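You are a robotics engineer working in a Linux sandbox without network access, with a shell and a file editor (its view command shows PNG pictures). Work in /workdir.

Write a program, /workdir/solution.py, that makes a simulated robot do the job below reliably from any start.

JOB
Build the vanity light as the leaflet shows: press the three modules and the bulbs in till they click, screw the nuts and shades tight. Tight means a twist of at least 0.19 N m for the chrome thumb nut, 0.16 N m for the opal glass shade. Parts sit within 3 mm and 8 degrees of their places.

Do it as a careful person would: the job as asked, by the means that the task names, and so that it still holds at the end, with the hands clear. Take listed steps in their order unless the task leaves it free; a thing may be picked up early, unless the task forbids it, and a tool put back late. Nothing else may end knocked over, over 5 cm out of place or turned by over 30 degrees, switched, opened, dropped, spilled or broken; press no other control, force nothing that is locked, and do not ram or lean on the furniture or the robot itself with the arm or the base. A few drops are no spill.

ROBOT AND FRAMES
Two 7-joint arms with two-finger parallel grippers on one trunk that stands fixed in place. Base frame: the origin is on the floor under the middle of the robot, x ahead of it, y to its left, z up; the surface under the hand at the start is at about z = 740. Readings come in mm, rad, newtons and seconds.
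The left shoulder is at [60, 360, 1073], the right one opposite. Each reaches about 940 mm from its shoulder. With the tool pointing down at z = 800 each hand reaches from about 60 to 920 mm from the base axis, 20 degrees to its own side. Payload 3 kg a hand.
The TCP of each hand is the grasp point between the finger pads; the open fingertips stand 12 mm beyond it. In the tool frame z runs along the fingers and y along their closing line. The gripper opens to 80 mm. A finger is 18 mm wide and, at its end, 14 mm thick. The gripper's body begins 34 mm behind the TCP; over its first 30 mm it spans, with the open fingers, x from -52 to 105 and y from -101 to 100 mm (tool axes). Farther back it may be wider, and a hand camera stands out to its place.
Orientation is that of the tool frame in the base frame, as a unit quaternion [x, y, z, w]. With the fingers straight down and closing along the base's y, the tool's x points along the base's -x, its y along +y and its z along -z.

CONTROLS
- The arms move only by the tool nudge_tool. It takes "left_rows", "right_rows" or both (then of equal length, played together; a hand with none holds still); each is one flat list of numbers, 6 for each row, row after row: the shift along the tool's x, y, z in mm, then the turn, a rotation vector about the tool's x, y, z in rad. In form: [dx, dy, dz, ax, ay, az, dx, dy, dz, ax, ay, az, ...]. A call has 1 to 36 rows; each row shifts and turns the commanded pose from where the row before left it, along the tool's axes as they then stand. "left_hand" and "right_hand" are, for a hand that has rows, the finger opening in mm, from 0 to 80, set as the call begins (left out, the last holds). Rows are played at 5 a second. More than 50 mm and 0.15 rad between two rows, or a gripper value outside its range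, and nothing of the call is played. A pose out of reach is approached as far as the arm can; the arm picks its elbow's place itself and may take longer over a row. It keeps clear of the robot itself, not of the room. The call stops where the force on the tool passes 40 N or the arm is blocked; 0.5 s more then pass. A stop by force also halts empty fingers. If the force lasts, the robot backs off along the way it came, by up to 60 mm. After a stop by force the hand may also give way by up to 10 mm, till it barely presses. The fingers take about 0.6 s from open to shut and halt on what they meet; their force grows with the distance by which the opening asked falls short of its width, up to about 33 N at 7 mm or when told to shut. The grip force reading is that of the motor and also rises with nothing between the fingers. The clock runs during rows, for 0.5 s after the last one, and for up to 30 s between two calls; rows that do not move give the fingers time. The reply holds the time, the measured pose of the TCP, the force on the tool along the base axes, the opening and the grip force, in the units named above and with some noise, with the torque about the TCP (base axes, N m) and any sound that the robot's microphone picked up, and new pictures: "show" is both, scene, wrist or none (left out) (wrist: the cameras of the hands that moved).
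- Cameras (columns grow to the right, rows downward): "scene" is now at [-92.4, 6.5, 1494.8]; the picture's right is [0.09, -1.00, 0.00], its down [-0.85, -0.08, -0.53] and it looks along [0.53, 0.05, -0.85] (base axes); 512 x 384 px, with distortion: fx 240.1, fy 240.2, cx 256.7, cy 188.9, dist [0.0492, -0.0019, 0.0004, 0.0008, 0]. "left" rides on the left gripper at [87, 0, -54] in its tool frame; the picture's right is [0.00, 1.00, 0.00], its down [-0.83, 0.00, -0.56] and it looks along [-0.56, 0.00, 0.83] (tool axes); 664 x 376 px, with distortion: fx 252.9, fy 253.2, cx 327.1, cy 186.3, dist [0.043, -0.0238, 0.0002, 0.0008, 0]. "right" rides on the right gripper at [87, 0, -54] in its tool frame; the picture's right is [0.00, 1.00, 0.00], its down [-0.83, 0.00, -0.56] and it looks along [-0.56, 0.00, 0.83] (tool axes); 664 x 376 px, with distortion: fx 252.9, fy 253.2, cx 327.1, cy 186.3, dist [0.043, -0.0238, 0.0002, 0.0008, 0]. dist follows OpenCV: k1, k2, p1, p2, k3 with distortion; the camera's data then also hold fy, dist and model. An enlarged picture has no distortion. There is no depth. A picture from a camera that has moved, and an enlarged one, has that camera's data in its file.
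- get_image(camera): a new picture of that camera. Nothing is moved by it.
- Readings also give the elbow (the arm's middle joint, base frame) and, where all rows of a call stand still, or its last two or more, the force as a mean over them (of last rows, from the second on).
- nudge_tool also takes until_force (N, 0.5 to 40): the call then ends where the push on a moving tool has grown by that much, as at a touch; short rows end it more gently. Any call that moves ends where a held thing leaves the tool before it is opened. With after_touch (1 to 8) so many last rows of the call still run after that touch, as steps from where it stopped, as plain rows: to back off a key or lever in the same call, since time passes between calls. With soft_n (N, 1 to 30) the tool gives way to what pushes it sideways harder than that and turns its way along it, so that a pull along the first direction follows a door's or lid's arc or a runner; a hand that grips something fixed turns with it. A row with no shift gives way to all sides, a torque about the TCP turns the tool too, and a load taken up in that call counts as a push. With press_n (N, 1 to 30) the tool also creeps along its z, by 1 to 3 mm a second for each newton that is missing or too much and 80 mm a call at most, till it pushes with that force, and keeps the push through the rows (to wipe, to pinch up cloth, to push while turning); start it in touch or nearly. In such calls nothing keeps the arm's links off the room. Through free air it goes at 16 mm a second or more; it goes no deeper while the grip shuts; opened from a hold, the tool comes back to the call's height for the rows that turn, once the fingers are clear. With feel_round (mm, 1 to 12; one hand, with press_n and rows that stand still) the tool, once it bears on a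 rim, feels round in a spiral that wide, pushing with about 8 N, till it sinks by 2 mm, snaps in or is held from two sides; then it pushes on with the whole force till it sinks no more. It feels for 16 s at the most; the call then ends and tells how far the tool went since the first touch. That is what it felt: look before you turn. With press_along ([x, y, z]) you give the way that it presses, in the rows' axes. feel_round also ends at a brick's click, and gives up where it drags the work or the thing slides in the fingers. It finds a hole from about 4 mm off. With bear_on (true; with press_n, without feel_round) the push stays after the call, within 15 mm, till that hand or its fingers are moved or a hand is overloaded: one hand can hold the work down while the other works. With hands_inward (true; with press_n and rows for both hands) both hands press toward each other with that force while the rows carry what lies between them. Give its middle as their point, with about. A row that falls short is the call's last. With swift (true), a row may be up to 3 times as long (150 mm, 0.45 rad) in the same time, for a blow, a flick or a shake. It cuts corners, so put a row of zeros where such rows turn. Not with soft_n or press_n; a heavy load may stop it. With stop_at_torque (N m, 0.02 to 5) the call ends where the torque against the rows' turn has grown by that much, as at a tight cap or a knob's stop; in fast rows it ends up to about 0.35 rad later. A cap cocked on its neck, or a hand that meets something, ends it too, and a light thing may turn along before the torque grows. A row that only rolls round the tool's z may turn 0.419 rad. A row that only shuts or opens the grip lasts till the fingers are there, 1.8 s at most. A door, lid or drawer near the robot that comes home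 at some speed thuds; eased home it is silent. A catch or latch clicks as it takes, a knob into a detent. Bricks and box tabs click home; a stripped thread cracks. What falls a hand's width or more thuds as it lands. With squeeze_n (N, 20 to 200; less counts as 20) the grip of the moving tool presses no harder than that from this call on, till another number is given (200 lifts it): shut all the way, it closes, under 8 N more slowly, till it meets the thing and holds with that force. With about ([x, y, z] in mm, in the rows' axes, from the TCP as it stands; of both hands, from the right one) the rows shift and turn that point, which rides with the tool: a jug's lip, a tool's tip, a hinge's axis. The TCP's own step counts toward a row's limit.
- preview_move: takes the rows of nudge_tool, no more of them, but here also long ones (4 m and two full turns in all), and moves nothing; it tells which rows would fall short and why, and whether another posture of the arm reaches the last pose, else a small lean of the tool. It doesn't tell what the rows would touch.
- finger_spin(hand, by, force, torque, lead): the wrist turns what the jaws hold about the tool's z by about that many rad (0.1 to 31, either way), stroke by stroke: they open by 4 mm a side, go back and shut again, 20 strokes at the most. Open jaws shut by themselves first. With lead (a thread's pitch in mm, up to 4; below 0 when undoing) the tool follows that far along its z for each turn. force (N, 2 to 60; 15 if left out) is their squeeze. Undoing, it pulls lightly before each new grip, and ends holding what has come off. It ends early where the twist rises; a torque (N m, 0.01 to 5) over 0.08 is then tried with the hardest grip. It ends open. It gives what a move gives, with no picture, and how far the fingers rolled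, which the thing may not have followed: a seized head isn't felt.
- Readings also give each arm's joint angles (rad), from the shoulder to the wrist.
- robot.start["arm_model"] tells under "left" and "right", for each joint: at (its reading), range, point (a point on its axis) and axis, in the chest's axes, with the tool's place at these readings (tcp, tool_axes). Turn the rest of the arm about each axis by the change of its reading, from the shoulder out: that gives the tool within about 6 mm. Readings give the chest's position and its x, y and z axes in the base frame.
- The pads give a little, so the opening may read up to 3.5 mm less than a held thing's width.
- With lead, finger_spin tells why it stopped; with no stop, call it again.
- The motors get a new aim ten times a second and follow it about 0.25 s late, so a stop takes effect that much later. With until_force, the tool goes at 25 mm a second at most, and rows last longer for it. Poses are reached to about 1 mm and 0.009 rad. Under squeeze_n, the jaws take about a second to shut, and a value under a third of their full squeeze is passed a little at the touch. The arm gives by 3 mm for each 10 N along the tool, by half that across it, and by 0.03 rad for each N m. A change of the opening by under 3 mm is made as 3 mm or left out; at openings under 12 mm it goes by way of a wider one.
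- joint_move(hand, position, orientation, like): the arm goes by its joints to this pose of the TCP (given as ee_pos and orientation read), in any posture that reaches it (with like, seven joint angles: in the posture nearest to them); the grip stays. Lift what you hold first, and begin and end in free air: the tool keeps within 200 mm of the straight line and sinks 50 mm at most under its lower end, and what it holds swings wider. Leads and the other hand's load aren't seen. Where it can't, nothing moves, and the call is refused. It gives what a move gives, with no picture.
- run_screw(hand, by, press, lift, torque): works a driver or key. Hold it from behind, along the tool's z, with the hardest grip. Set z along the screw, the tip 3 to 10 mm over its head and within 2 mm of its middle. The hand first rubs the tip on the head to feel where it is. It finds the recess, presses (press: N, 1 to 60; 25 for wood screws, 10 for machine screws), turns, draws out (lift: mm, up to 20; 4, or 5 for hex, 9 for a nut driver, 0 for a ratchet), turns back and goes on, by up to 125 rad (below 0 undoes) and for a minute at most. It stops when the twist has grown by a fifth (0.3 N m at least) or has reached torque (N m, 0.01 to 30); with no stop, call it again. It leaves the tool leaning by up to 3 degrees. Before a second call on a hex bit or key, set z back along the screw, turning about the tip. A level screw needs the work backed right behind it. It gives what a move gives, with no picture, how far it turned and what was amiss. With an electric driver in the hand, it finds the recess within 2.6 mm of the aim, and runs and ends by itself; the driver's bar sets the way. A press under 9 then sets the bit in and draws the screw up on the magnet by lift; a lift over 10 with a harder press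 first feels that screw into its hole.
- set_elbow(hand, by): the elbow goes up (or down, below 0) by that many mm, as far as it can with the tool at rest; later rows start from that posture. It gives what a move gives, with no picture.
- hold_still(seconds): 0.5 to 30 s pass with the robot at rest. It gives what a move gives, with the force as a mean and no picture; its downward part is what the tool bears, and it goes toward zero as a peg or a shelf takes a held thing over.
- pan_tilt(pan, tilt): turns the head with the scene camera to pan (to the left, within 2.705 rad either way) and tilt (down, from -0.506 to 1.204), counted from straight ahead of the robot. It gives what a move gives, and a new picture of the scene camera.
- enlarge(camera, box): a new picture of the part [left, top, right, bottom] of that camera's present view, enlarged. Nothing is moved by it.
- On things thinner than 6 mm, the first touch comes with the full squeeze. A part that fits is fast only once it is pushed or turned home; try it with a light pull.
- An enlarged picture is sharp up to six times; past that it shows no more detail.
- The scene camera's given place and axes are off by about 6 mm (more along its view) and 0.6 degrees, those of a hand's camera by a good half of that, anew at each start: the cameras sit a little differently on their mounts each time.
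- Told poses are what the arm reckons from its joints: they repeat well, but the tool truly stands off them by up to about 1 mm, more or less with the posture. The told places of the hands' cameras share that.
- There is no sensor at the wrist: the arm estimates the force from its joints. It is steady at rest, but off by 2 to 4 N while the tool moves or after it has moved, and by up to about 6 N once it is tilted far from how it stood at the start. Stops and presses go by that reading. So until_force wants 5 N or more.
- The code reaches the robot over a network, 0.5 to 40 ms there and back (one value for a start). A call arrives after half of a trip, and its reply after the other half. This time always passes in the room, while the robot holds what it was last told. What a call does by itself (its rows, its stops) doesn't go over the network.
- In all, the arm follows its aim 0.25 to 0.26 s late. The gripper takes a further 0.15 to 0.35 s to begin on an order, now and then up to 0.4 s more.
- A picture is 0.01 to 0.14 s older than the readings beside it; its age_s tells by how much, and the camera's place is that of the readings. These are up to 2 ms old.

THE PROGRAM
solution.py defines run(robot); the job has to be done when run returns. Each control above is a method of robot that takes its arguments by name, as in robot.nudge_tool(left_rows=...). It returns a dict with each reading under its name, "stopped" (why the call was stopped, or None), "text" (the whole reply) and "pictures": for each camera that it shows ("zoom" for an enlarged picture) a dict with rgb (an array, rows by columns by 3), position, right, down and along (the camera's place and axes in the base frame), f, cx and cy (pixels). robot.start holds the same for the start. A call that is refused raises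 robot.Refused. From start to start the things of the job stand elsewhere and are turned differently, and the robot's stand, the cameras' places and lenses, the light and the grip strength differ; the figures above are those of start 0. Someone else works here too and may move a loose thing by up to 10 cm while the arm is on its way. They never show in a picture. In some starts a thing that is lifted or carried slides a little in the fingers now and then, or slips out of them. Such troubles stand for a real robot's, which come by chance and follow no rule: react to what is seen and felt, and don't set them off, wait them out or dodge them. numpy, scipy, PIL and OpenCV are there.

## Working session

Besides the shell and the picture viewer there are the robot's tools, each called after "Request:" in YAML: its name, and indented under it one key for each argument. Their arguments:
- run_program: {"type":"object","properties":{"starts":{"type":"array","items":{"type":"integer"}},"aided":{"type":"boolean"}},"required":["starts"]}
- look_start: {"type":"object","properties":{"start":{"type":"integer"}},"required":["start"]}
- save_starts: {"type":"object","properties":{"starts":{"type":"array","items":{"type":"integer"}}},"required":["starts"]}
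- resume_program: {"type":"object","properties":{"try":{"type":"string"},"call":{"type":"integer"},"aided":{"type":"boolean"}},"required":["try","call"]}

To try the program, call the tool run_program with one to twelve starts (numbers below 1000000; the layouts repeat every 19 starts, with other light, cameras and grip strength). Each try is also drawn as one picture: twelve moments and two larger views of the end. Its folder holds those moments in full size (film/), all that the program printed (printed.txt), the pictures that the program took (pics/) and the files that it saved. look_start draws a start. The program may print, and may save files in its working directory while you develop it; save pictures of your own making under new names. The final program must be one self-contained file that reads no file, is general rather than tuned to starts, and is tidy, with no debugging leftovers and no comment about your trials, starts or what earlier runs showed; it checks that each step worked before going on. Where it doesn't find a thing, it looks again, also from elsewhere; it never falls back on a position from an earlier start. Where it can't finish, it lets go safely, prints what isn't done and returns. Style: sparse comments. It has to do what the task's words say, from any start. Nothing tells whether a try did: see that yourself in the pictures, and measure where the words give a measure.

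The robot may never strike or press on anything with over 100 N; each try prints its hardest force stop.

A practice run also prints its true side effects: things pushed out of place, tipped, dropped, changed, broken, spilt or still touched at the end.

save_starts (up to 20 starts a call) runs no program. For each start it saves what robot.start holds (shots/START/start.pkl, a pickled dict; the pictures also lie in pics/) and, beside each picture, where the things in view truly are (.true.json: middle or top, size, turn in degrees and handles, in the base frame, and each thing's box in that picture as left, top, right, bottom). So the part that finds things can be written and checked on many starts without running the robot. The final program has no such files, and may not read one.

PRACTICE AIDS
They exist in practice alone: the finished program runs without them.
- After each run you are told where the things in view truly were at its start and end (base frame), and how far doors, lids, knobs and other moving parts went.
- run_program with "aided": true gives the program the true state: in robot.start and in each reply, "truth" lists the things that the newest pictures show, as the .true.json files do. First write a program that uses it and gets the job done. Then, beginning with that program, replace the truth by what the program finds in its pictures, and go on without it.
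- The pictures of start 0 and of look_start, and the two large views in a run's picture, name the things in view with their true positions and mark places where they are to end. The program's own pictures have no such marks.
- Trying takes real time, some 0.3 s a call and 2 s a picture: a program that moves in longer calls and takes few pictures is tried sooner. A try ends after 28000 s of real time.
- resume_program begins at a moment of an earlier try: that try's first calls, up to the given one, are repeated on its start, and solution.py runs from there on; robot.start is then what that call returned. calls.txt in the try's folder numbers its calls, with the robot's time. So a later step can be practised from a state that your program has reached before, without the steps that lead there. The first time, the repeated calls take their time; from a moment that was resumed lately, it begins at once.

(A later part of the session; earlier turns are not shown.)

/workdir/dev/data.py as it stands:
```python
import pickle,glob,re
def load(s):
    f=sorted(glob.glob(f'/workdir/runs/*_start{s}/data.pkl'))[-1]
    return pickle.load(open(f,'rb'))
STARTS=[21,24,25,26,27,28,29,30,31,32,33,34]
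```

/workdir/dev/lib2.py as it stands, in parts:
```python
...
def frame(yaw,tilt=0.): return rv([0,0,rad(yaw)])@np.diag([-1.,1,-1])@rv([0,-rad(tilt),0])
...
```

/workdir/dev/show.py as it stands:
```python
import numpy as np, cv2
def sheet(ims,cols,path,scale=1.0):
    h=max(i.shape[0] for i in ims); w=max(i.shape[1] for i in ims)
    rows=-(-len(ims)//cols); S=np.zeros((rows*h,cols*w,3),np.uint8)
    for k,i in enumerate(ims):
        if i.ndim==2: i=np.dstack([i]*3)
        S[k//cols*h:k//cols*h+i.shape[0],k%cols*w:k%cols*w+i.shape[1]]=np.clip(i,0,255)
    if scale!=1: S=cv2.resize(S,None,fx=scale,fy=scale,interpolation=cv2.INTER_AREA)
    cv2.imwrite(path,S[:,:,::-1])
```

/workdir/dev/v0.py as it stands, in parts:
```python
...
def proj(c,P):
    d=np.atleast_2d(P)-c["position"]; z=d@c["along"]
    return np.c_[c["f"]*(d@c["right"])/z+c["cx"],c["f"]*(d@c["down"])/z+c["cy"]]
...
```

View /tmp/a.png

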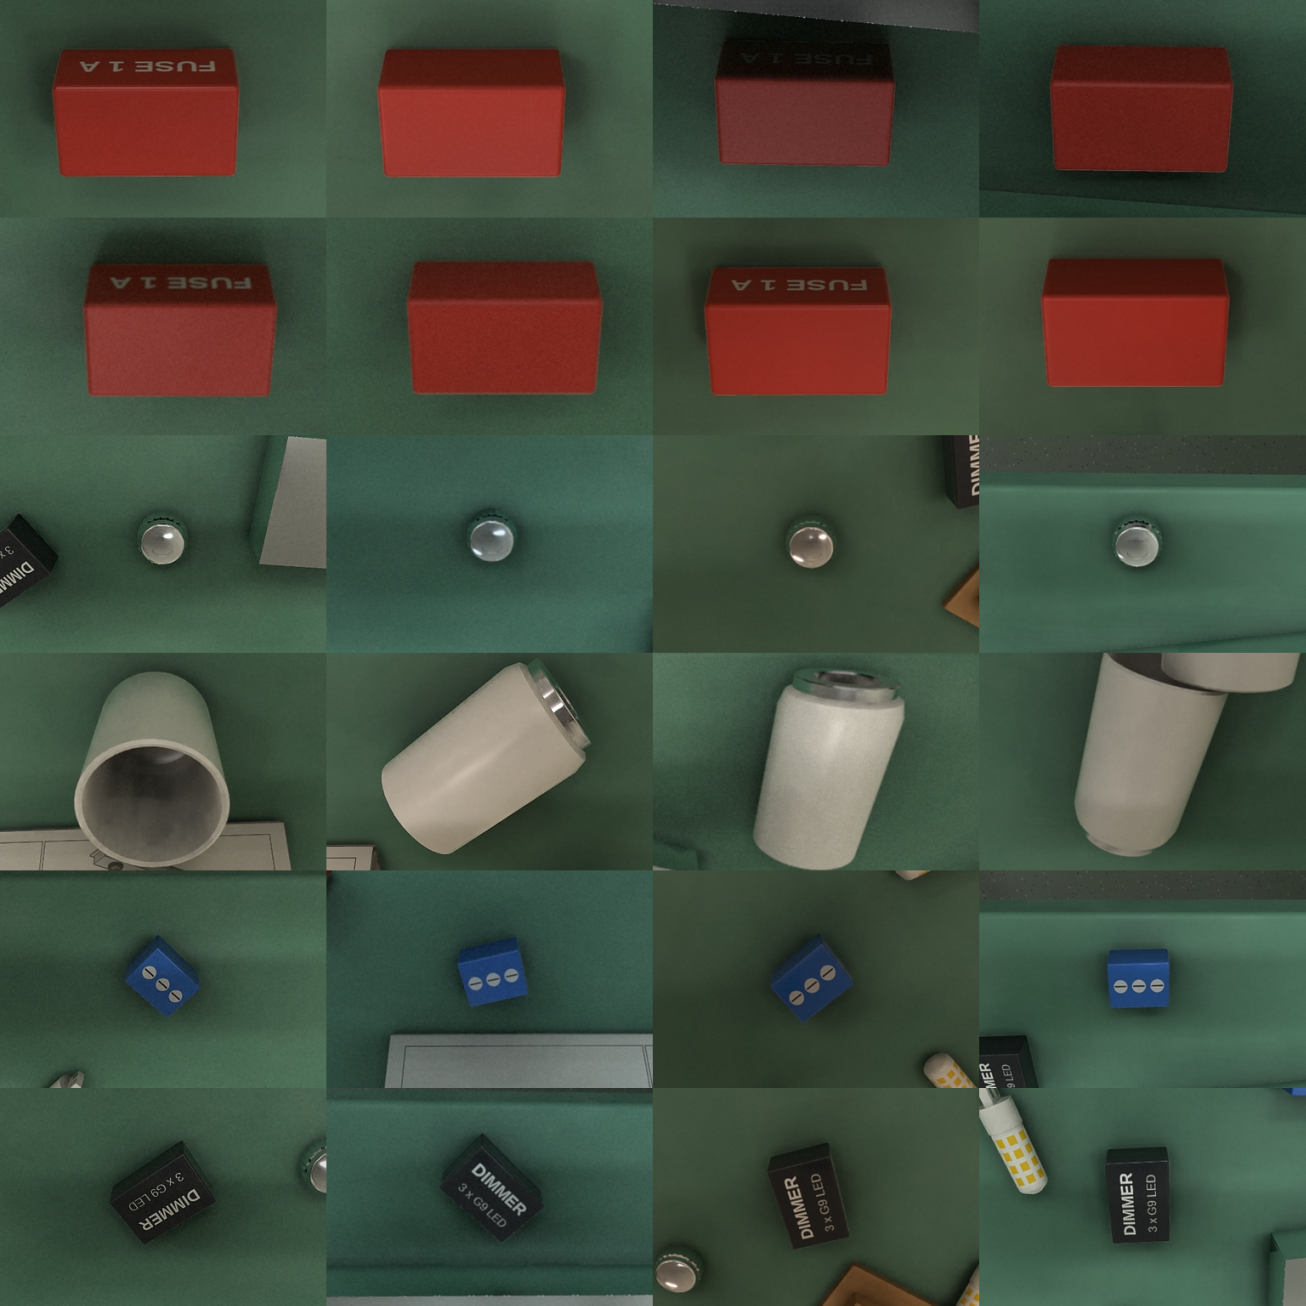

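```bash
cd /workdir/dev; cat > p0_head.py <<'E'
"""Builds the vanity light: modules, cover, thumb nuts, seal rings, bulbs, shades.

Lengths are in mm and angles in degrees, in the robot's base frame.
"""
import math
from dataclasses import dataclass, replace

import cv2
import numpy as np
from scipy.optimize import least_squares
from scipy.spatial.transform import Rotation

TABLE = 740.0
UP = np.array([0.0, 0.0, 1.0])


def turn(vector):
    return Rotation.from_rotvec(np.radians(vector)).as_matrix()


def heading(yaw):
    return np.array([math.cos(math.radians(yaw)), math.sin(math.radians(yaw)), 0.0])


def bearing(vector):
    return math.degrees(math.atan2(vector[1], vector[0]))


def wrap(angle, period=360.0):
    return (angle + period / 2) % period - period / 2


def span(a, b):
    return math.hypot(a[0] - b[0], a[1] - b[1])


def at_height(point, z):
    return np.array([point[0], point[1], z], float)


def ramp(value, low, high):
    return np.clip((value - low) / (high - low), 0, 1)


E
cat > p1_vision.py <<'E'
# ---------------------------------------------------------------- shapes

def block(xs, ys, zs):
    return np.array([(x, y, z) for x in xs for y in ys for z in zs], float)


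def box(length, width, height):
    return block((-length / 2, length / 2), (-width / 2, width / 2), (-height / 2, height / 2))


def lathe(*profile, axis=2):
    """Points on a body of revolution, from (place along the axis, radius) pairs."""
    a = np.linspace(0, 2 * np.pi, 36, endpoint=False)
    rings = [np.c_[r * np.cos(a), r * np.sin(a), np.full(a.size, h)] for h, r in profile]
    return np.roll(np.vstack(rings), axis - 2, axis=1)


@dataclass(frozen=True)
class Form:
    """One way in which a part rests on the table, with its x along its length."""
    kind: str
    rest: str
    size: tuple
    colour: str
    pieces: tuple
    period: float = 180.0
    lift: float = 0.0


MODULES = {"dimmer": (44, 30, 20), "fuse": (34, 16, 20), "terminal": (30, 24, 18)}
MODULE_PLACES = {"dimmer": 42.0, "fuse": -42.0, "terminal": -108.0}
STUDS = (-75.0, 75.0)
SOCKETS = (-150.0, 0.0, 150.0)
SOCKET_TOP = TABLE + 57
COVER_TOP = TABLE + 36

BULB = (lathe((-27, 2), (-25.5, 5.5), (-22, 7.7), (7, 7.7), axis=0),
        lathe((7, 8.3), (18, 8.3), axis=0),
        block((18, 27), (-2, 2), (-6.5, 6.5)))
GLASS = ((-42.5, 27), (30, 27), (34.5, 23))


def module_forms(kind, colour):
    length, width, height = MODULES[kind]
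    sizes = {"flat": (length, width, height), "side": (length, height, width),
             "end": (width, height, length)}
    return [Form(kind, rest, size, colour, (box(*size),)) for rest, size in sizes.items()]


FORMS = {
    "base": [Form("base", "flat", (440, 70, 6), "white", (box(440, 70, 6),))],
    "cover": [Form("cover", "flat", (420, 56, 30), "grey", (block((-210, 210), (-28, 28), (15,)),))],
    "shade": [Form("shade", "side", (85, 54, 54), "pale", (lathe(*GLASS, axis=0),), 360),
              Form("shade", "flat", (54, 54, 85), "pale",
                   (lathe(*[(-h, r) for h, r in GLASS]),), 0)],
    "bulb": [Form("bulb", "side", (54, 16.6, 16.6), "bulb", BULB, 360)],
    "ring": [Form("ring", "flat", (44, 44, 8), "black", (lathe((-4, 22), (4, 22)),), 0, 9)],
    "terminal": module_forms("terminal", "blue"),
    "fuse": module_forms("fuse", "red"),
    "dimmer": module_forms("dimmer", "black"),
    "nut": [Form("nut", "flat", (26, 26, 16), "grey", (lathe((5, 11), (7, 8)),), 0)],
}
COUNTS = {"shade": 3, "bulb": 3, "ring": 3, "nut": 2}


@dataclass
class Thing:
    form: Form
    pos: np.ndarray
    yaw: float
    score: float = 0.0

    @property
    def kind(self):
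        return self.form.kind

    def point(self, along, z):
        return at_height(self.pos + along * heading(self.yaw), z)

    def covers(self, point, margin=0.0):
        local = np.abs((np.asarray(point) - self.pos) @ turn([0, 0, self.yaw]))
        return bool(np.all(local[:2] < np.array(self.form.size[:2]) / 2 + margin))


# ---------------------------------------------------------------- pictures

CELL = 2.0
CORNER = np.array([100.0, -800.0])
GRID = (500, 800)


def cell_of(points):
    return (np.asarray(points)[..., :2] - CORNER) / CELL


def cell_place(i, j, z):
    return np.array([CORNER[0] + i * CELL, CORNER[1] + j * CELL, z])


def sample(image, pixels):
    uv = np.asarray(pixels, np.float32).reshape(-1, pixels.shape[-2], 2)
    return cv2.remap(image, uv, None, cv2.INTER_LINEAR).reshape(pixels.shape[:-1])


def hull(pixels):
    return cv2.convexHull(np.asarray(pixels, np.float32))


class View:
    """A picture with its camera, and its colours taken relative to the green table."""

    def __init__(self, picture, mount, green=None):
        u, _, vt = np.linalg.svd(np.c_[picture["right"], picture["down"], picture["along"]])
        self.told = np.array(picture["position"], float), u @ vt
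        self.f = float(picture["f"])
        self.centre = np.array([picture["cx"], picture["cy"]], float)
        self.remount(mount)
        rgb = cv2.GaussianBlur(picture["rgb"].astype(np.float32), (0, 0), 0.7)
        r, g, b = np.moveaxis(np.log(rgb + 4), 2, 0)
        tones = np.dstack([r - g, b - g, g])
        if green is None:
            table = (tones[..., 0] < -0.15) & (tones[..., 1] < -0.05) & (tones[..., 1] > -0.5)
        else:
            table = np.abs(tones[..., :2] - green[:2]).max(2) < 0.09
        self.green = np.median(tones[table], 0) if table.mean() > 0.05 or green is None else green
        self.red, self.blue, self.light = np.moveaxis(tones - self.green, 2, 0)
        self.valid = np.zeros(g.shape, np.float32)
        self.valid[2:-2, 2:-2] = 1
        self.maps = {}

    def remount(self, mount):
        position, axes = self.told
        self.eye = position + axes @ mount[:3]
        self.axes = axes @ turn(mount[3:])

    def pixel(self, points):
        d = (points - self.eye) @ self.axes
        return d[..., :2] / np.maximum(d[..., 2:], 1) * self.f + self.centre

    def ground(self, pixels, z):
        xy = (np.asarray(pixels, float) - self.centre) / self.f
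        rays = xy @ self.axes[:, :2].T + self.axes[:, 2]
        return self.eye + rays * (z - self.eye[2]) / np.minimum(rays[..., 2:], -0.05)

    def scale(self, point):
        return self.f / max((point - self.eye) @ self.axes[:, 2], 1)

    def hide(self, points):
        outline = hull(np.clip(self.pixel(points), -5000, 5000))
        cv2.fillConvexPoly(self.valid, outline.round().astype(np.int32), 0)

    def map(self, name):
        """How well each pixel fits a colour, from 0 to 1."""
        if name not in self.maps:
            self.maps[name] = self.paint(name).astype(np.float32)
        return self.maps[name]

    def paint(self, name):
        r, b, light = self.red, self.blue, self.light
        if name == "table":
            return ramp(np.hypot(r, b), 0.24, 0.08)
        if name == "grey":
            return ramp(r, 0.08, 0.27) * ramp(r, 0.62, 0.48) * ramp(b, -0.15, -0.03) * ramp(b, 0.45, 0.32)
        if name == "white":
            return self.map("grey") * ramp(light, -0.3, 0.0)
        if name == "pale":
            return ramp(r, 0.05, 0.2) * ramp(r, 0.62, 0.48) * ramp(b, -0.2, -0.08) * ramp(b, 0.45, 0.32)
        if name == "yellow":
            return ramp(b, -0.12, -0.3) * ramp(r, 0.78, 0.66) * ramp(r, 0.2, 0.3) * ramp(light, -0.3, -0.05)
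        if name == "bulb":
            return ramp(r, 0.07, 0.25) * ramp(r, 0.7, 0.58) * ramp(b, 0.45, 0.32) * ramp(light, -0.6, -0.3)
        if name == "black":
            return np.maximum(self.map("grey") * ramp(light, -0.05, -0.35), ramp(light, -0.85, -1.2))
        if name == "red":
            return ramp(r, 0.3, 0.75) * ramp(b + 0.2 * r, 0.0, 0.12) * ramp(light, 0.1, -0.2)
        return ramp(b - r, 0.12, 0.4)

    def flat(self, image, z):
        """The image as it falls on the plane at height z, on the map's grid."""
        h, w = image.shape
        pixels = np.float32([(0, 0), (w, 0), (w, h / 2), (0, h / 2)])
        places = self.ground(pixels, z)
        warp = cv2.getPerspectiveTransform(pixels, np.float32(cell_of(places)[:, ::-1]))
        blur = 0.35 * CELL * self.scale(places.mean(0))
        return cv2.warpPerspective(cv2.GaussianBlur(image, (0, 0), blur), warp, GRID[::-1])


def outline(view, pieces, rotation, origin, spacing):
    """Points on the silhouette of a union of convex pieces, with their normals in the picture."""
    pixels = [view.pixel(piece @ rotation.T + origin).astype(np.float32) for piece in pieces]
    orders = [cv2.convexHull(p, returnPoints=False).ravel() for p in pixels]
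    points, normals = [], []
    for k, (piece, uv, order) in enumerate(zip(pieces, pixels, orders)):
        a, b = piece[order], piece[np.roll(order, -1)]
        edges = uv[np.roll(order, -1)] - uv[order]
        lengths = np.linalg.norm(edges, axis=1) + 1e-6
        ends = np.cumsum(lengths)
        steps = np.arange(spacing / 2, ends[-1], max(spacing, ends[-1] / 400))
        e = np.searchsorted(ends, steps)
        share = ((ends[e] - steps) / lengths[e])[:, None]
        on = a[e] * share + b[e] * (1 - share)
        normal = np.c_[edges[e, 1], -edges[e, 0]] / lengths[e, None]
        free = np.ones(len(on), bool)
        for m, other in enumerate(pixels):
            if m != k:
                probes = view.pixel(on @ rotation.T + origin) + normal
                polygon = other[orders[m]]
                free &= [cv2.pointPolygonTest(polygon, (float(u), float(v)), False) < 0 for u, v in probes]
        points.append(on[free])
        normals.append(normal[free])
    return np.vstack(points), np.vstack(normals)


def fit(view, shapes, place, guess, bands, slack=10.0):
    """Moves silhouettes onto the edges of their colours.

    shapes are (colour, pieces) pairs; place(parameters) gives their rotation and origin.
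    Returns the parameters and, for each shape, the shares of its edge that fit and that show.
    """
    x = np.array(guess, float)
    prior = np.diag(0.3 / np.broadcast_to(slack, x.shape))
    for band in bands:
        rotation, origin = place(x)
        rows, misses, shares = [], [], []
        for colour, pieces in shapes:
            scale = view.scale(pieces[0].mean(0) @ rotation.T + origin)
            reach = max(band * scale, 2.0)
            points, normals = outline(view, pieces, rotation, origin, max(2.0, scale))
            uv = view.pixel(points @ rotation.T + origin)
            probes = uv[:, None] + normals[:, None] * np.linspace(-reach, reach, 16)[:, None]
            seen = sample(view.valid, probes).min(1) > 0.5
            profile = sample(view.map(colour), probes)
            inside, outside = profile[:, :8].max(1), profile[:, 8:].min(1)
            contrast = np.clip(inside - outside, 0, 1) * seen
            profile[:, :8] = np.maximum.accumulate(profile[:, 7::-1], 1)[:, ::-1]
            profile[:, 8:] = np.minimum.accumulate(profile[:, 8:], 1)
            level = (profile - outside[:, None]) / np.maximum(inside - outside, 0.05)[:, None]
            miss = (2 * np.clip(level, 0, 1).mean(1) - 1) * reach * 16 / 15 / scale
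            weight = contrast ** 2 / np.sqrt(1 + (3 * miss * scale / reach) ** 2)
            slopes = []
            for step in np.eye(x.size) * 0.1:
                moved, shifted = place(x + step)
                slopes.append(((view.pixel(points @ moved.T + shifted) - uv) * normals).sum(1) / 0.1 / scale)
            rows.append(np.array(slopes).T * weight[:, None])
            misses.append(miss * weight)
            good = contrast * ramp(np.abs(miss) * scale / reach, 0.8, 0.3)
            shares.append((good.sum() / max(seen.sum(), 1), seen.mean()))
        x += np.linalg.lstsq(np.vstack(rows + [prior]),
                             np.concatenate(misses + [prior @ (guess - x)]), rcond=None)[0]
    return x, np.array(shares)


def share_inside(view, colour, pieces, rotation, origin):
    mask = np.zeros(view.valid.shape, np.uint8)
    for piece in pieces:
        polygon = hull(np.clip(view.pixel(piece @ rotation.T + origin), -5000, 5000))
        cv2.fillConvexPoly(mask, polygon.round().astype(np.int32), 1)
    inside = (mask > 0) & (view.valid > 0)
    return float(view.map(colour)[inside].mean()) if inside.any() else 0.0


def resting(z):
    return lambda x: (turn([0, 0, x[2]]), np.array([x[0], x[1], z]))


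def settle(view, form, pos, yaw, bands=(8, 6, 5, 3, 3, 2, 1.5, 1.2)):
    """Fits a form that rests near pos and judges how well the picture bears it out."""
    z = TABLE + form.lift + form.size[2] / 2
    x, shares = fit(view, [(form.colour, form.pieces)], resting(z), [pos[0], pos[1], yaw], bands, (10, 10, 30))
    rotation, origin = resting(z)(x)
    points, normals = outline(view, form.pieces, rotation, origin, 2.0)
    around = view.pixel(points @ rotation.T + origin) + normals * 5 * view.scale(origin)
    on_table = sample(view.map("table"), around).sum() / max(sample(view.valid, around).sum(), 1)

    def inside(colour, *pieces):
        return share_inside(view, colour, pieces, rotation, origin)

    if form.kind == "base":
        filled = inside("white", block((-215, -180), (-30, 30), (3,)), block((180, 215), (-30, 30), (3,)))
        filled *= ramp(inside("white", block((-170, 170), (-15, 15), (3,))), 0.6, 0.4)
    elif form.kind == "ring":
        filled = ramp(inside("black", *form.pieces), 0.4, 0.6) * ramp(inside("black", lathe((0, 8))), 0.85, 0.6)
    elif form.kind == "bulb":
        filled = inside("bulb", *form.pieces)
        filled *= ramp(inside("yellow", BULB[0]) - inside("yellow", BULB[1]), 0.0, 0.12)
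    elif form.kind == "nut":
        filled = inside("grey", *form.pieces) * ramp(inside("black", *form.pieces), 0.8, 0.5)
    else:
        filled = ramp(inside(form.colour, *form.pieces), 0.3, 0.8)
    whole = ramp(shares[0, 1], *((0.3, 0.8) if form.size[0] > 200 else (0.55, 0.95)))
    return Thing(form, origin, wrap(x[2]), float(shares[0, 0] * filled * whole * ramp(on_table, 0.15, 0.4)))


def stencil(form, yaw):
    """The cells that a form fills, and those around it."""
    length, width = np.array(form.size[:2]) * (0.85 if form.kind in ("nut", "bulb") else 1)
    n = int(math.hypot(length, width) / 2 / CELL) + 7
    i, j = np.mgrid[-n:n + 1, -n:n + 1] * CELL
    c, s, _ = heading(yaw)
    u, v = np.abs(i * c + j * s), np.abs(j * c - i * s)
    out = np.maximum(u - length / 2, v - width / 2) if form.period else np.hypot(u, v) - length / 2
    inner, outer = out < -1, (out > 3) & (out < 11)
    if form.kind in ("base", "ring"):
        hole = (u < 172) & (v < 22) if form.kind == "base" else np.hypot(u, v) < 12
        inner, outer = inner & ~hole, outer | hole
    return [np.float32(m / m.sum()) for m in (inner, outer)]


def detect(view, kind):
    """Things of one kind that the view shows, best first."""
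    forms = FORMS[kind]
    first = forms[0]
    z = TABLE + first.lift + first.size[2] * (1 if kind in ("cover", "base", "nut") else 0.5)
    valid = view.flat(view.valid, z)
    colour = view.flat(view.map(first.colour) * view.valid, z)
    if colour.sum() < 20:
        return []
    j0, i0, w, h = cv2.boundingRect(np.uint8(valid > 0.5))
    valid, colour = valid[i0:i0 + h, j0:j0 + w], colour[i0:i0 + h, j0:j0 + w]
    yaws = np.arange(0, 180, 3 if first.size[0] > 200 else 20) if first.period else [0]
    scores = []
    for yaw in yaws:
        (inner, seen), (outer, around) = [
            [cv2.filter2D(image, -1, k, borderType=cv2.BORDER_CONSTANT) for image in (colour, valid)]
            for k in stencil(first, yaw)]
        scores.append(inner / np.maximum(seen, 0.8) - outer / np.maximum(around, 0.3))
    best, which = np.max(scores, 0), np.argmax(scores, 0)
    found = []
    for _ in range(2 * COUNTS.get(kind, 1) + 2):
        i, j = np.unravel_index(best.argmax(), best.shape)
        if best[i, j] < 0.25:
            break
        cv2.circle(best, (int(j), int(i)), int(max(first.size[0] * 0.6, 22) / CELL), 0, -1)
        pos, yaw = cell_place(i0 + i, j0 + j, z), yaws[which[i, j]]
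        tries = [settle(view, form, pos, yaw + extra) for form in forms
                 for extra in ((0,) if not form.period or form.size[0] > 200 else
                               (0, 180) if form.period == 360 else (0, 45, 90, 135))]
        thing = max(tries, key=lambda t: t.score)
        if thing.score > 0.35 and all(span(thing.pos, t.pos) > 12 for t in found):
            found.append(thing)
    return sorted(found, key=lambda t: -t.score)


E
cat > vis.py <<'E'
exec(open('/workdir/dev/p0_head.py').read()+open('/workdir/dev/p1_vision.py').read())
from data import *
from show import sheet
np.set_printoptions(precision=2,suppress=True,linewidth=170)
def fingers(v,q,gap=80):
    p,R=q['pose']
    for s in (-1,1):
        pts=np.vstack([block((-11,11),(s*(gap/2-2),s*(gap/2+17)),(13.5,-8)),block((-15,15),(s*gap/2,s*(gap/2+32)),(-34,))])
        v.hide(pts@R.T+p)
def mk(q,mount=np.zeros(6)):
    v=View(q,mount); fingers(v,q); return v
def draw(img,v,t,col=(255,0,255)):
    R=turn([0,0,t.yaw]); pts,_=outline(v,t.form.pieces,R,t.pos,3.)
    for u in v.pixel(pts@R.T+t.pos).round().astype(int):
        if 0<=u[0]<img.shape[1] and 0<=u[1]<img.shape[0]: img[u[1],u[0]]=col
    u=v.pixel(t.pos).astype(int); cv2.putText(img,f"{t.kind[:3]} {t.form.rest[0]} {t.score:.2f}",(int(u[0])-20,int(u[1])-14),0,0.4,(255,255,0),1)
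NAME={'base':'base','cover':'cover','ring':'ring','module':'dimmer','carrier':'fuse','block':'terminal','nut':'nut','bulb':'bulb','shade':'shade'}
def kind(t): return NAME.get(t['name'].split()[-1])
E
cat > t1.py <<'E'
from vis import *
import sys,time
s=int(sys.argv[1]); D=load(s); ims=[]
for q in D['survey']:
    v=mk(q); img=q['rgb'].copy()
    for k in FORMS:
        t0=time.time(); f=detect(v,k); 
        for t in f: draw(img,v,t)
        if q is D['survey'][5]: print(k,round(time.time()-t0,2))
    ims.append(img)
sheet(ims,2,'/tmp/a.png')
E
python3 t1.py 33
```

```text
base 1.51
cover 1.4
shade 0.25
bulb 0.37
ring 0.06
terminal 0.3
fuse 0.26
dimmer 0.41
nut 0.04
```

View /tmp/a.png

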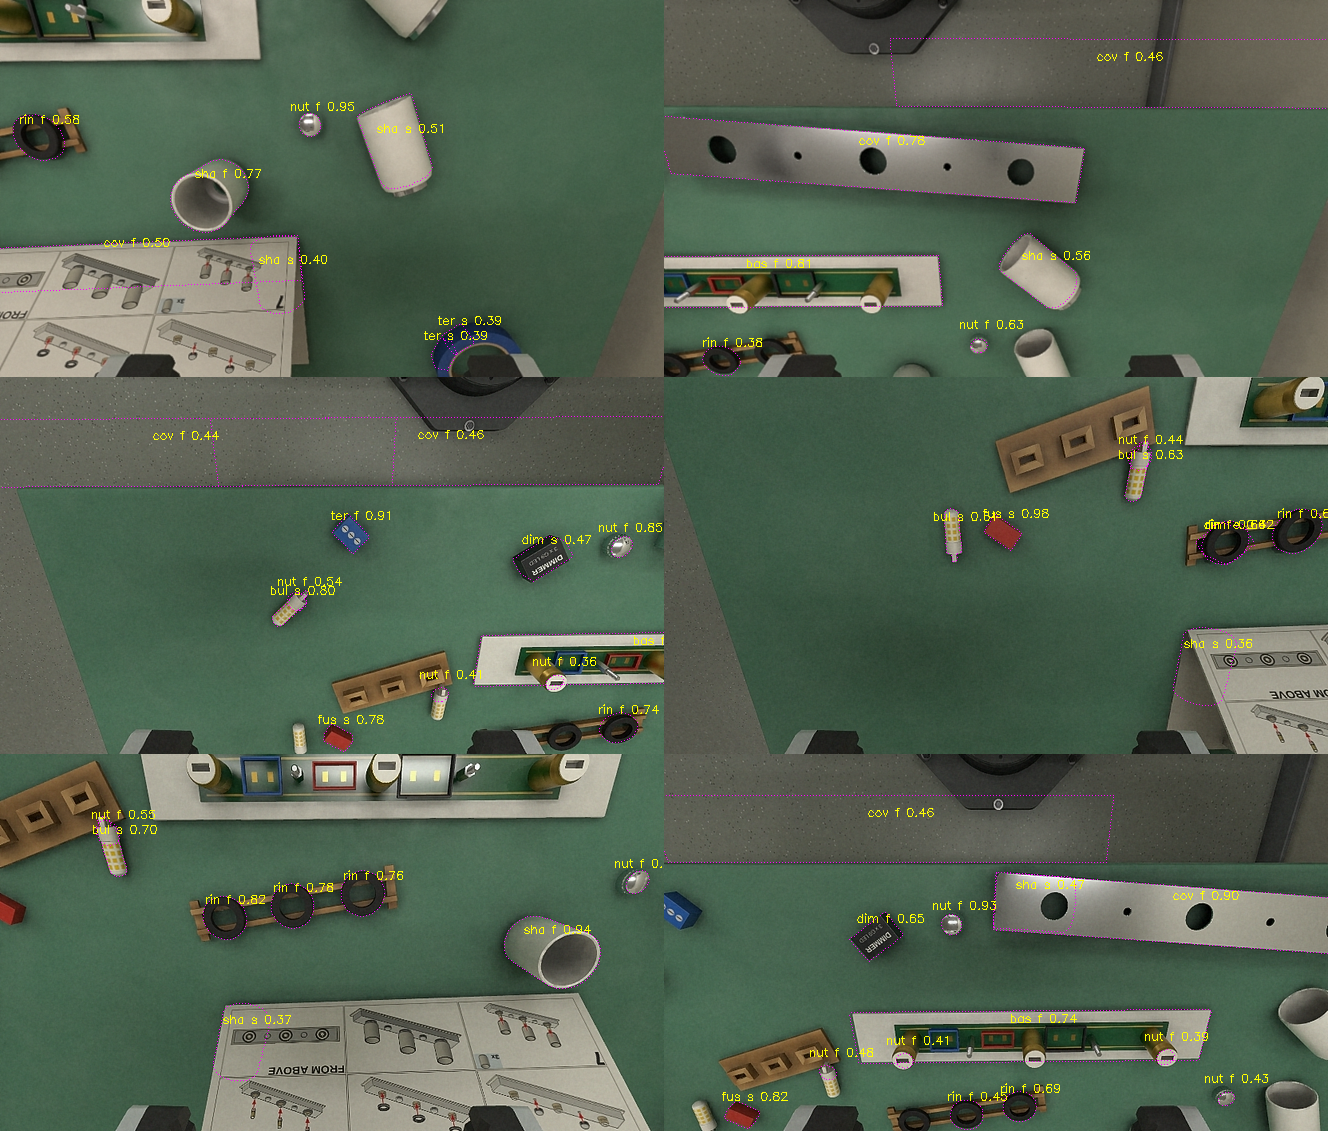

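```bash
cd /workdir/dev; cat >> p1_vision.py <<'E'
def find_disc(view, guess, reach=9.0):
    """The white top of the socket near guess, or None."""
    disc = lathe((0, 11.5))
    steps = np.arange(-reach, reach + 0.1, 1.5)
    centres = guess + block(steps, steps, (0,))
    inner, outer = (view.pixel(centres[:, None] + disc * k) for k in (0.85, 1.12))
    white = view.map("bright") * view.valid
    start = centres[np.argmax((sample(white, inner) - sample(white, outer) * 1.0).mean(1))]
    x, shares = fit(view, [("bright", (disc,))], lambda x: (np.eye(3), at_height(x, guess[2])),
                    start[:2], (2, 1.5, 1, 0.8))
    return at_height(x, guess[2]) if shares[0, 0] > 0.25 and shares[0, 1] > 0.7 else None


def calibrate(views, base):
    """The camera's true seat on the hand, from the socket tops seen in several views."""
    sights = []
    for view in views:
        for along in SOCKETS:
            disc = find_disc(view, base.point(along, SOCKET_TOP), 12)
            if disc is not None:
                sights.append((view, along, view.pixel(disc)))

    def misses(x):
        out = [x[:3] / 30, x[3:6] / 3, [x[9] / 10]]
        for view, along, pixel in sights:
            view.remount(x[:6])
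            disc = at_height(x[6:8], SOCKET_TOP + x[9]) + along * heading(x[8])
            out.append((view.ground(pixel, disc[2]) - disc)[:2])
        return np.concatenate(out)

    result = least_squares(misses, np.r_[np.zeros(6), base.pos[:2], base.yaw, 0], loss="soft_l1", f_scale=0.3)
    errors = np.linalg.norm(result.fun[7:].reshape(-1, 2), axis=1)
    return result.x, errors, sights


E
python3 - <<'E'
s=open('p1_vision.py').read()
s=s.replace('''        if name == "pale":''','''        if name == "bright":
            return self.map("grey") * ramp(light, -0.4, 0.8)
        if name == "pale":''')
open('p1_vision.py','w').write(s)
E
cat > t2.py <<'E'
from vis import *
import pickle
M={}
for s in STARTS:
    D=load(s); b=[t for t in D['things'] if kind(t)=='base'][0]
    base=Thing(FORMS['base'][0],np.r_[b['centre'][:2],743.],b['yaw']+180)
    for h in ('left','right'):
        vs=[mk(q) for q in D['cal'][h]]
        x,e,si=calibrate(vs,base); M[s,h]=x
        x2,e2,_=calibrate([mk(q) for k,q in enumerate(D['cal'][h]) if k!=2],base)
        print(s,h[0],x[:6],x[6:]-np.r_[base.pos[:2],base.yaw,0],[sum(v is w for w,_,_ in si) for v in vs],'err',np.median(e).round(2),e.max().round(2),'d',np.abs(x2-x)[:3].max().round(2))
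pickle.dump(M,open('mounts.pkl','wb'))
E
python3 t2.py
```

```text
21 l [ 4.49  3.73  9.05  0.3  -0.11 -0.34] [-1.65  1.16  0.26  0.43] [3, 1, 1, 1, 3] err 0.31 1.76 d 0.41
21 r [ 3.49 -0.2   1.91  0.06  0.05 -0.09] [-0.62  0.75 -0.08  0.06] [3, 1, 1, 1, 3] err 0.13 0.31 d 0.1
24 l [ 0.44 -0.17 -0.93 -0.1  -0.04 -0.02] [ 0.59 -0.62 -0.5   0.06] [3, 1, 1, 1, 3] err 0.07 0.21 d 0.11
24 r [ 2.05  1.99 -2.48  0.32 -0.24 -0.17] [-0.44  0.64 -0.47 -0.46] [3, 1, 1, 1, 3] err 0.11 0.24 d 0.02
25 l [ 1.64  3.15  0.07 -0.13 -0.13 -0.21] [-0.61 -0.29  0.01 -0.24] [3, 1, 1, 1, 3] err 0.15 0.39 d 0.1
25 r [-1.97 -1.46  5.58 -0.53 -0.12 -0.28] [-0.69  0.63 -0.14  0.43] [3, 1, 1, 1, 3] err 0.42 1.12 d 0.96
26 l [-0.07 -3.46 -0.93 -0.03 -0.25 -0.23] [ 0.79 -0.48  0.11  0.07] [3, 1, 1, 1, 3] err 0.23 0.71 d 0.24
26 r [2.14 0.76 1.86 0.19 0.1  0.21] [ 0.46  0.54 -0.02 -0.02] [3, 1, 1, 1, 3] err 0.25 1.25 d 0.44
27 l [ 1.71  1.98 -3.01  0.16  0.01 -0.01] [ 1.18  0.11 -0.42 -0.34] [3, 1, 1, 1, 3] err 0.1 0.4 d 0.07
27 r [-0.32 -2.14 -0.88 -0.19  0.08  0.07] [ 0.31 -0.57 -0.05 -0.2 ] [3, 1, 1, 1, 3] err 0.16 0.36 d 0.12
28 l [ 0.78  1.27 -8.29 -0.28 -0.19 -0.05] [ 0.09 -1.2   0.08 -0.26] [3, 1, 1, 1, 3] err 0.26 1.13 d 0.23
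28 r [-3.39  1.66 -1.78 -0.17  0.1   0.09] [-0.01 -0.79  0.76 -0.25] [3, 1, 1, 1, 3] err 0.1 0.25 d 0.01
29 l [ 0.09  0.46 -0.93 -0.12  0.03 -0.01] [-1.34  0.67  0.52 -0.17] [3, 1, 1, 1, 3] err 0.13 0.21 d 0.08
29 r [ 1.61  0.68 -1.89  0.02  0.14  0.13] [ 0.13  1.48  0.01 -0.52] [3, 1, 1, 1, 3] err 0.25 0.43 d 0.2
30 l [-1.42  3.08  2.39 -0.02  0.07  0.02] [ 0.6  -1.35 -0.12 -0.4 ] [3, 1, 1, 1, 3] err 0.22 0.68 d 0.12
30 r [-0.27  2.43  1.66  0.07  0.1  -0.09] [-0.38 -0.41 -0.21  0.02] [3, 1, 1, 1, 3] err 0.28 0.43 d 0.25
31 l [  3.16   4.14 -10.07  -0.41   0.05  -0.19] [-1.09  0.36  0.65 -0.95] [3, 1, 1, 1, 3] err 0.46 1.85 d 1.01
31 r [-1.52 -0.44 -2.6   0.1   0.06  0.1 ] [ 0.2  -0.31  0.36 -0.24] [3, 1, 1, 1, 3] err 0.22 0.39 d 0.11
32 l [-2.1  -1.89 -0.41 -0.05  0.05 -0.04] [-0.29 -0.11  0.04  0.17] [3, 1, 1, 1, 3] err 0.16 0.27 d 0.14
32 r [0.45 0.64 1.07 0.22 0.38 0.21] [ 0.16  0.68 -0.33  0.07] [3, 1, 1, 1, 3] err 0.19 0.35 d 0.12
33 l [ 3.65  2.01  2.07 -0.37  0.03 -0.06] [ 0.31 -0.04 -0.49 -0.1 ] [3, 1, 1, 1, 3] err 0.08 0.22 d 0.04
33 r [ 0.75  1.09 -1.09 -0.23 -0.   -0.02] [-0.22 -0.12 -0.57 -0.16] [3, 1, 1, 1, 3] err 0.1 0.19 d 0.07
34 l [ 0.8   2.28  3.82  0.42 -0.19 -0.01] [ 1.21 -0.16 -0.48  0.46] [3, 1, 1, 1, 3] err 0.15 0.31 d 0.06
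34 r [-0.54  2.84 -0.37 -0.08 -0.07 -0.  ] [ 0.49  0.39 -0.62 -0.47] [3, 1, 1, 1, 3] err 0.19 0.71 d 0.24
```

```bash
cd /workdir/dev; python3 - <<'E'
s=open('p1_vision.py').read()
a=s.index("def calibrate(")
s=s[:a]+'''def calibrate(views, base):
    """The camera's true seat on the hand, from the socket tops seen in several views."""
    x = np.r_[np.zeros(6), base.pos[:2], base.yaw, 0]

    def socket(x, along):
        return at_height(x[6:8], SOCKET_TOP + x[9]) + along * heading(x[8])

    def misses(x, sights):
        out = [x[:3] / 30, x[3:6] / 3, [x[9] / 3]]
        for view in views:
            view.remount(x[:6])
        for view, along, pixel in sights:
            out.append((view.ground(pixel, SOCKET_TOP + x[9]) - socket(x, along))[:2])
        return np.concatenate(out)

    for reach in (15, 4.5, 3):
        discs = [(view, along, find_disc(view, socket(x, along), reach)) for view in views for along in SOCKETS]
        sights = [(view, along, view.pixel(disc)) for view, along, disc in discs if disc is not None]
        x = least_squares(misses, x, args=(sights,), loss="soft_l1", f_scale=0.3).x
        errors = np.linalg.norm(misses(x, sights)[7:].reshape(-1, 2), axis=1)
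    return x, errors, sights


'''
open('p1_vision.py','w').write(s)
E
python3 t2.py | cut -c1-140
```

```text
21 l [ 4.47  2.74  9.78  0.17 -0.16 -0.25] [-1.53  1.09  0.13  0.05] [3, 1, 1, 1, 3] err 0.07 0.15 d 0.03
21 r [ 3.61 -0.07  2.16  0.12  0.01 -0.05] [-0.54  0.74 -0.13  0.02] [3, 1, 1, 1, 3] err 0.08 0.15 d 0.05
24 l [ 0.45 -0.15 -0.97 -0.1  -0.04 -0.02] [ 0.58 -0.62 -0.49  0.01] [3, 1, 1, 1, 3] err 0.07 0.2 d 0.08
24 r [ 2.03  2.19 -3.12  0.29 -0.25 -0.17] [-0.46  0.66 -0.47 -0.04] [3, 1, 1, 1, 3] err 0.13 0.26 d 0.06
25 l [ 1.71  3.24 -0.34 -0.17 -0.15 -0.22] [-0.63 -0.3   0.01 -0.02] [3, 1, 1, 1, 3] err 0.17 0.45 d 0.12
25 r [-2.05 -0.36  6.57 -0.06 -0.2  -0.09] [-0.46  0.42 -0.33  0.03] [3, 1, 1, 1, 3] err 0.13 0.19 d 0.15
26 l [ 0.01 -3.44 -0.75  0.   -0.29 -0.22] [ 0.85 -0.49  0.07  0.  ] [3, 1, 1, 1, 3] err 0.23 0.42 d 0.24
26 r [2.08 0.71 1.97 0.19 0.12 0.2 ] [ 0.48  0.53 -0.01  0.  ] [3, 1, 1, 1, 3] err 0.19 1.12 d 0.13
27 l [ 1.66  2.21 -3.61  0.16  0.02  0.01] [ 1.12  0.11 -0.44 -0.04] [3, 1, 1, 1, 3] err 0.09 0.15 d 0.04
27 r [-0.34 -2.05 -1.04 -0.2   0.09  0.07] [ 0.31 -0.57 -0.05 -0.02] [3, 1, 1, 1, 3] err 0.14 0.37 d 0.1
28 l [ 0.56  2.75 -9.16  0.06 -0.14 -0.08] [ 0.04 -1.17  0.13 -0.08] [3, 1, 1, 1, 3] err 0.06 0.24 d 0.11
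28 r [-3.53  1.63 -2.29 -0.24  0.13  0.11] [-0.04 -0.77  0.74 -0.03] [3, 1, 1, 1, 3] err 0.11 0.28 d 0.05
29 l [ 0.09  0.53 -1.2  -0.14  0.03 -0.01] [-1.36  0.66  0.51 -0.02] [3, 1, 1, 1, 3] err 0.14 0.2 d 0.09
29 r [ 1.51  1.01 -2.5   0.02  0.17  0.13] [ 0.12  1.48  0.01 -0.06] [3, 1, 1, 1, 3] err 0.26 0.55 d 0.18
30 l [-1.44  3.3   2.07 -0.02  0.08  0.03] [ 0.59 -1.35 -0.13 -0.04] [3, 1, 1, 1, 3] err 0.22 0.67 d 0.12
30 r [-0.28  2.43  1.69  0.08  0.1  -0.09] [-0.37 -0.41 -0.21  0.  ] [3, 1, 1, 1, 3] err 0.26 0.43 d 0.25
31 l [  2.67   5.65 -12.05  -0.21   0.09   0.01] [-1.12  0.19  0.44 -0.11] [3, 1, 1, 1, 3] err 0.14 0.22 d 0.08
31 r [-1.61 -0.4  -2.97  0.06  0.08  0.1 ] [ 0.18 -0.29  0.36 -0.02] [3, 1, 1, 1, 3] err 0.21 0.42 d 0.14
32 l [-2.09 -2.05 -0.21 -0.06  0.05 -0.03] [-0.27 -0.11  0.03  0.02] [3, 1, 1, 1, 3] err 0.13 0.21 d 0.08
32 r [0.35 0.53 1.22 0.21 0.42 0.22] [ 0.17  0.67 -0.33  0.01] [3, 1, 1, 1, 3] err 0.19 0.31 d 0.14
33 l [ 3.67  2.04  1.97 -0.38  0.03 -0.05] [ 0.3  -0.04 -0.51 -0.01] [3, 1, 1, 1, 3] err 0.06 0.22 d 0.03
33 r [ 0.68  1.08 -1.4  -0.27  0.01  0.  ] [-0.24 -0.12 -0.59 -0.02] [3, 1, 1, 1, 3] err 0.08 0.19 d 0.07
34 l [ 0.89  1.5   4.36  0.29 -0.24  0.01] [ 1.23 -0.15 -0.53  0.04] [3, 1, 1, 1, 3] err 0.17 0.47 d 0.24
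34 r [-0.59  3.04 -1.   -0.11 -0.07 -0.  ] [ 0.49  0.41 -0.62 -0.05] [3, 1, 1, 1, 3] err 0.21 0.72 d 0.19
```

```bash
cd /workdir/dev; cat > t3.py <<'E'
from vis import *
import pickle,sys
M=pickle.load(open('mounts.pkl','rb')); E={}; ims={}
only=sys.argv[1].split(',') if len(sys.argv)>1 else None
for s in STARTS:
    D=load(s)
    for q in D['close']:
        if 'fine' in q or 'side' in q: continue
        th=q['thing']; k=kind(th); P=np.array(th['centre'],float)
        if only and k not in only: continue
        if span(q['pose'][0],[min(P[0],770),P[1]])>8: continue
        v=mk(q,M[s,q['hand']][:6]); f=[t for t in detect(v,k) if span(t.pos,P)<25]
        if not f: print('missed',s,k,P); img=q['rgb'].copy(); ims.setdefault(k,[]).append((0,img[40:336,132:532])); continue
        t=max(f,key=lambda t:t.score); per=t.form.period
        e=np.r_[t.pos[:2]-P[:2],wrap(t.yaw-th['yaw'],per) if per else 0,t.score]
        E.setdefault((k,t.form.rest),[]).append(e)
        img=q['rgb'].copy(); draw(img,v,t); ims.setdefault(k,[]).append((t.score,img[40:336,132:532]))
for k,e in E.items():
    e=np.array(e); print(k,len(e),'mean',e.mean(0),'std',e.std(0),'max',np.abs(e[:,:3]).max(0),'minscore',e[:,3].min().round(2))
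out=[]
for k,l in ims.items(): l.sort(key=lambda a:a[0]); out+=[a[1] for a in (l[:(12//len(ims) if len(ims)<5 else 1)])]
sheet(out,3,'/tmp/a.png',1.1)
E
python3 t3.py
```

```text
('ring', 'flat') 36 mean [ 0.06 -0.02  0.    0.77] std [0.84 0.58 0.   0.06] max [2.54 0.96 0.  ] minscore 0.63
('nut', 'flat') 24 mean [ 0.23 -0.04  0.    0.92] std [0.84 0.72 0.   0.06] max [1.66 1.96 0.  ] minscore 0.72
('terminal', 'flat') 11 mean [ 0.18  0.02 -0.06  0.88] std [0.56 0.75 0.66 0.08] max [1.3  1.43 1.29] minscore 0.75
('bulb', 'side') 35 mean [ 0.11  0.07 12.46  0.62] std [  0.54   0.71 165.13   0.11] max [  1.52   1.59 179.93] minscore 0.37
('dimmer', 'flat') 7 mean [ 2.81 -0.06  0.22  0.56] std [2.97 0.87 0.71 0.14] max [6.94 1.35 1.71] minscore 0.36
('fuse', 'side') 12 mean [ 0.16  0.12 -0.    0.94] std [0.52 0.55 0.5  0.06] max [1.65 1.   0.98] minscore 0.8
('cover', 'flat') 12 mean [-0.17  0.26  0.01  0.84] std [0.76 0.99 0.34 0.1 ] max [1.57 1.91 0.57] minscore 0.67
('shade', 'side') 33 mean [ -1.21  -0.79 -10.81   0.71] std [ 4.01  2.74 87.79  0.08] max [ 12.04   7.66 179.93] minscore 0.46
('dimmer', 'side') 4 mean [ 1.6   0.35 -0.34  0.46] std [1.01 2.1  0.51 0.03] max [2.56 3.17 0.89] minscore 0.42
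('dimmer', 'end') 1 mean [-7.07  1.42 -0.5   0.45] std [0. 0. 0. 0.] max [7.07 1.42 0.5 ] minscore 0.45
('shade', 'flat') 1 mean [ 0.67 -0.88  0.    0.51] std [0. 0. 0. 0.] max [0.67 0.88 0.  ] minscore 0.51
```

View /tmp/a.png

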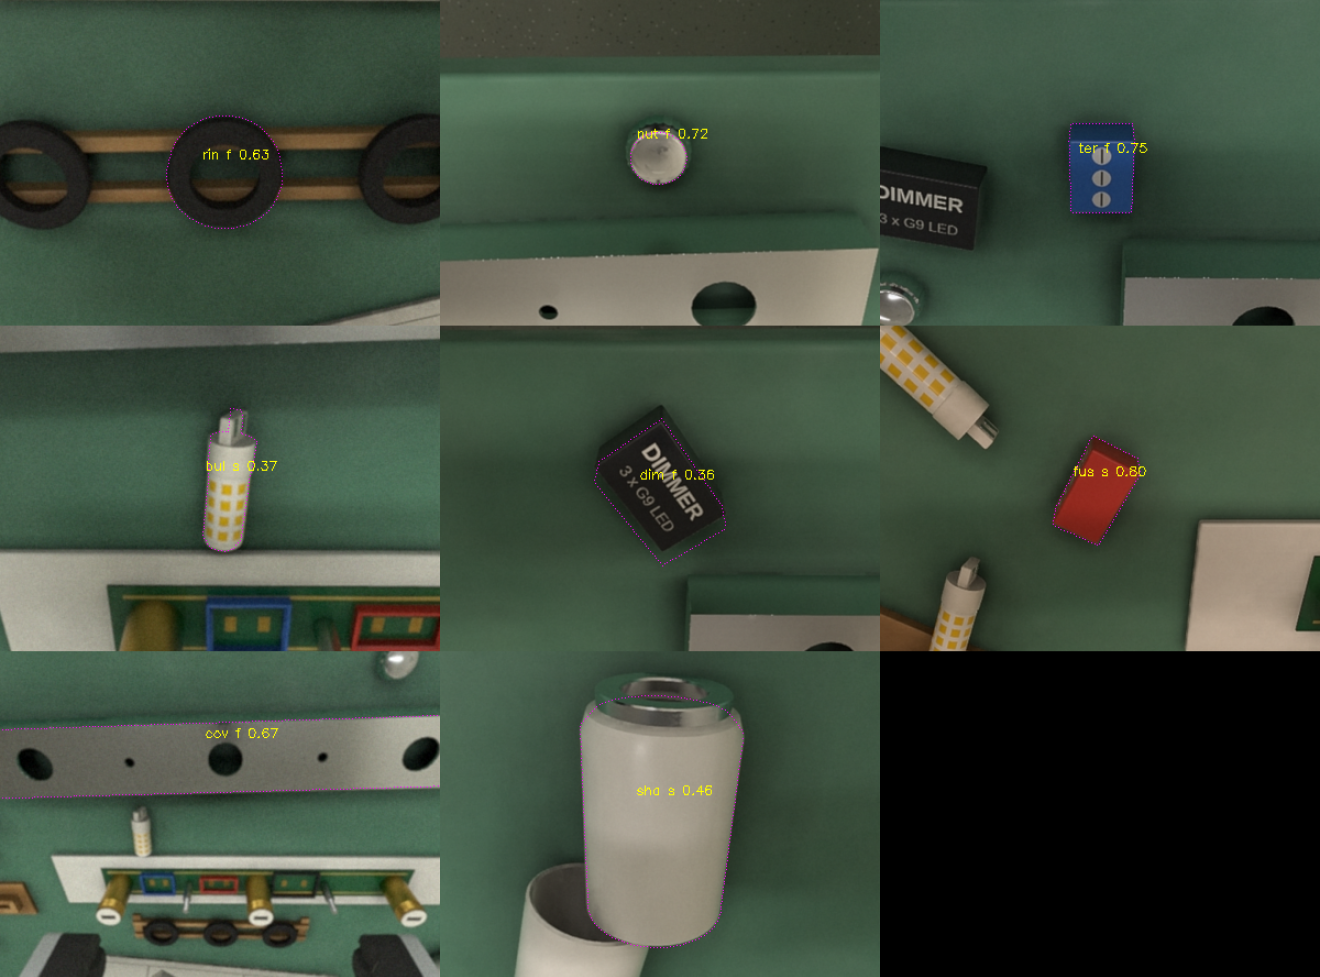

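```bash
cd /workdir/dev; cat > t4.py <<'E'
from vis import *
import pickle,sys
M=pickle.load(open('mounts.pkl','rb')); out=[]
for s in STARTS:
    D=load(s)
    for q in D['close']:
        th=q['thing']; k=kind(th); P=np.array(th['centre'],float)
        if k!='shade' or P[2]>770 or abs(wrap(th['yaw']-90,180))>12 or span(q['pose'][0],P)>8: continue
        v=mk(q,M[s,q['hand']][:6])
        # unwrap on the plane through the axis that faces the camera
        a=heading(th['yaw']); n=v.eye-P; n-=a*(n@a); n/=np.linalg.norm(n); b=np.cross(n,a)
        U,V=np.meshgrid(np.arange(-55,55,1/4),np.arange(-36,36,1/4))
        uv=v.pixel(P+U[...,None]*a+V[...,None]*b).astype(np.float32)
        im=cv2.remap(q['rgb'],uv,None,cv2.INTER_CUBIC); m=np.dstack([cv2.remap(v.map('pale'),uv,None,1)*255]*3).astype(np.uint8)
        for I in (im,m):
            for x in range(-50,51,10): I[:,int((x+55)*4)]=I[:,int((x+55)*4)]//2+np.uint8([100,0,100])
            for y in (-30,-20,0,20,30): I[int((y+36)*4)]=I[int((y+36)*4)]//2+np.uint8([100,0,100])
        out+=[im,m]
sheet(out[0:6:2]+out[1:6:2]+out[6:12:2]+out[7:12:2],3,'/tmp/a.png')
E
python3 t4.py
```

```text
(no output)
```

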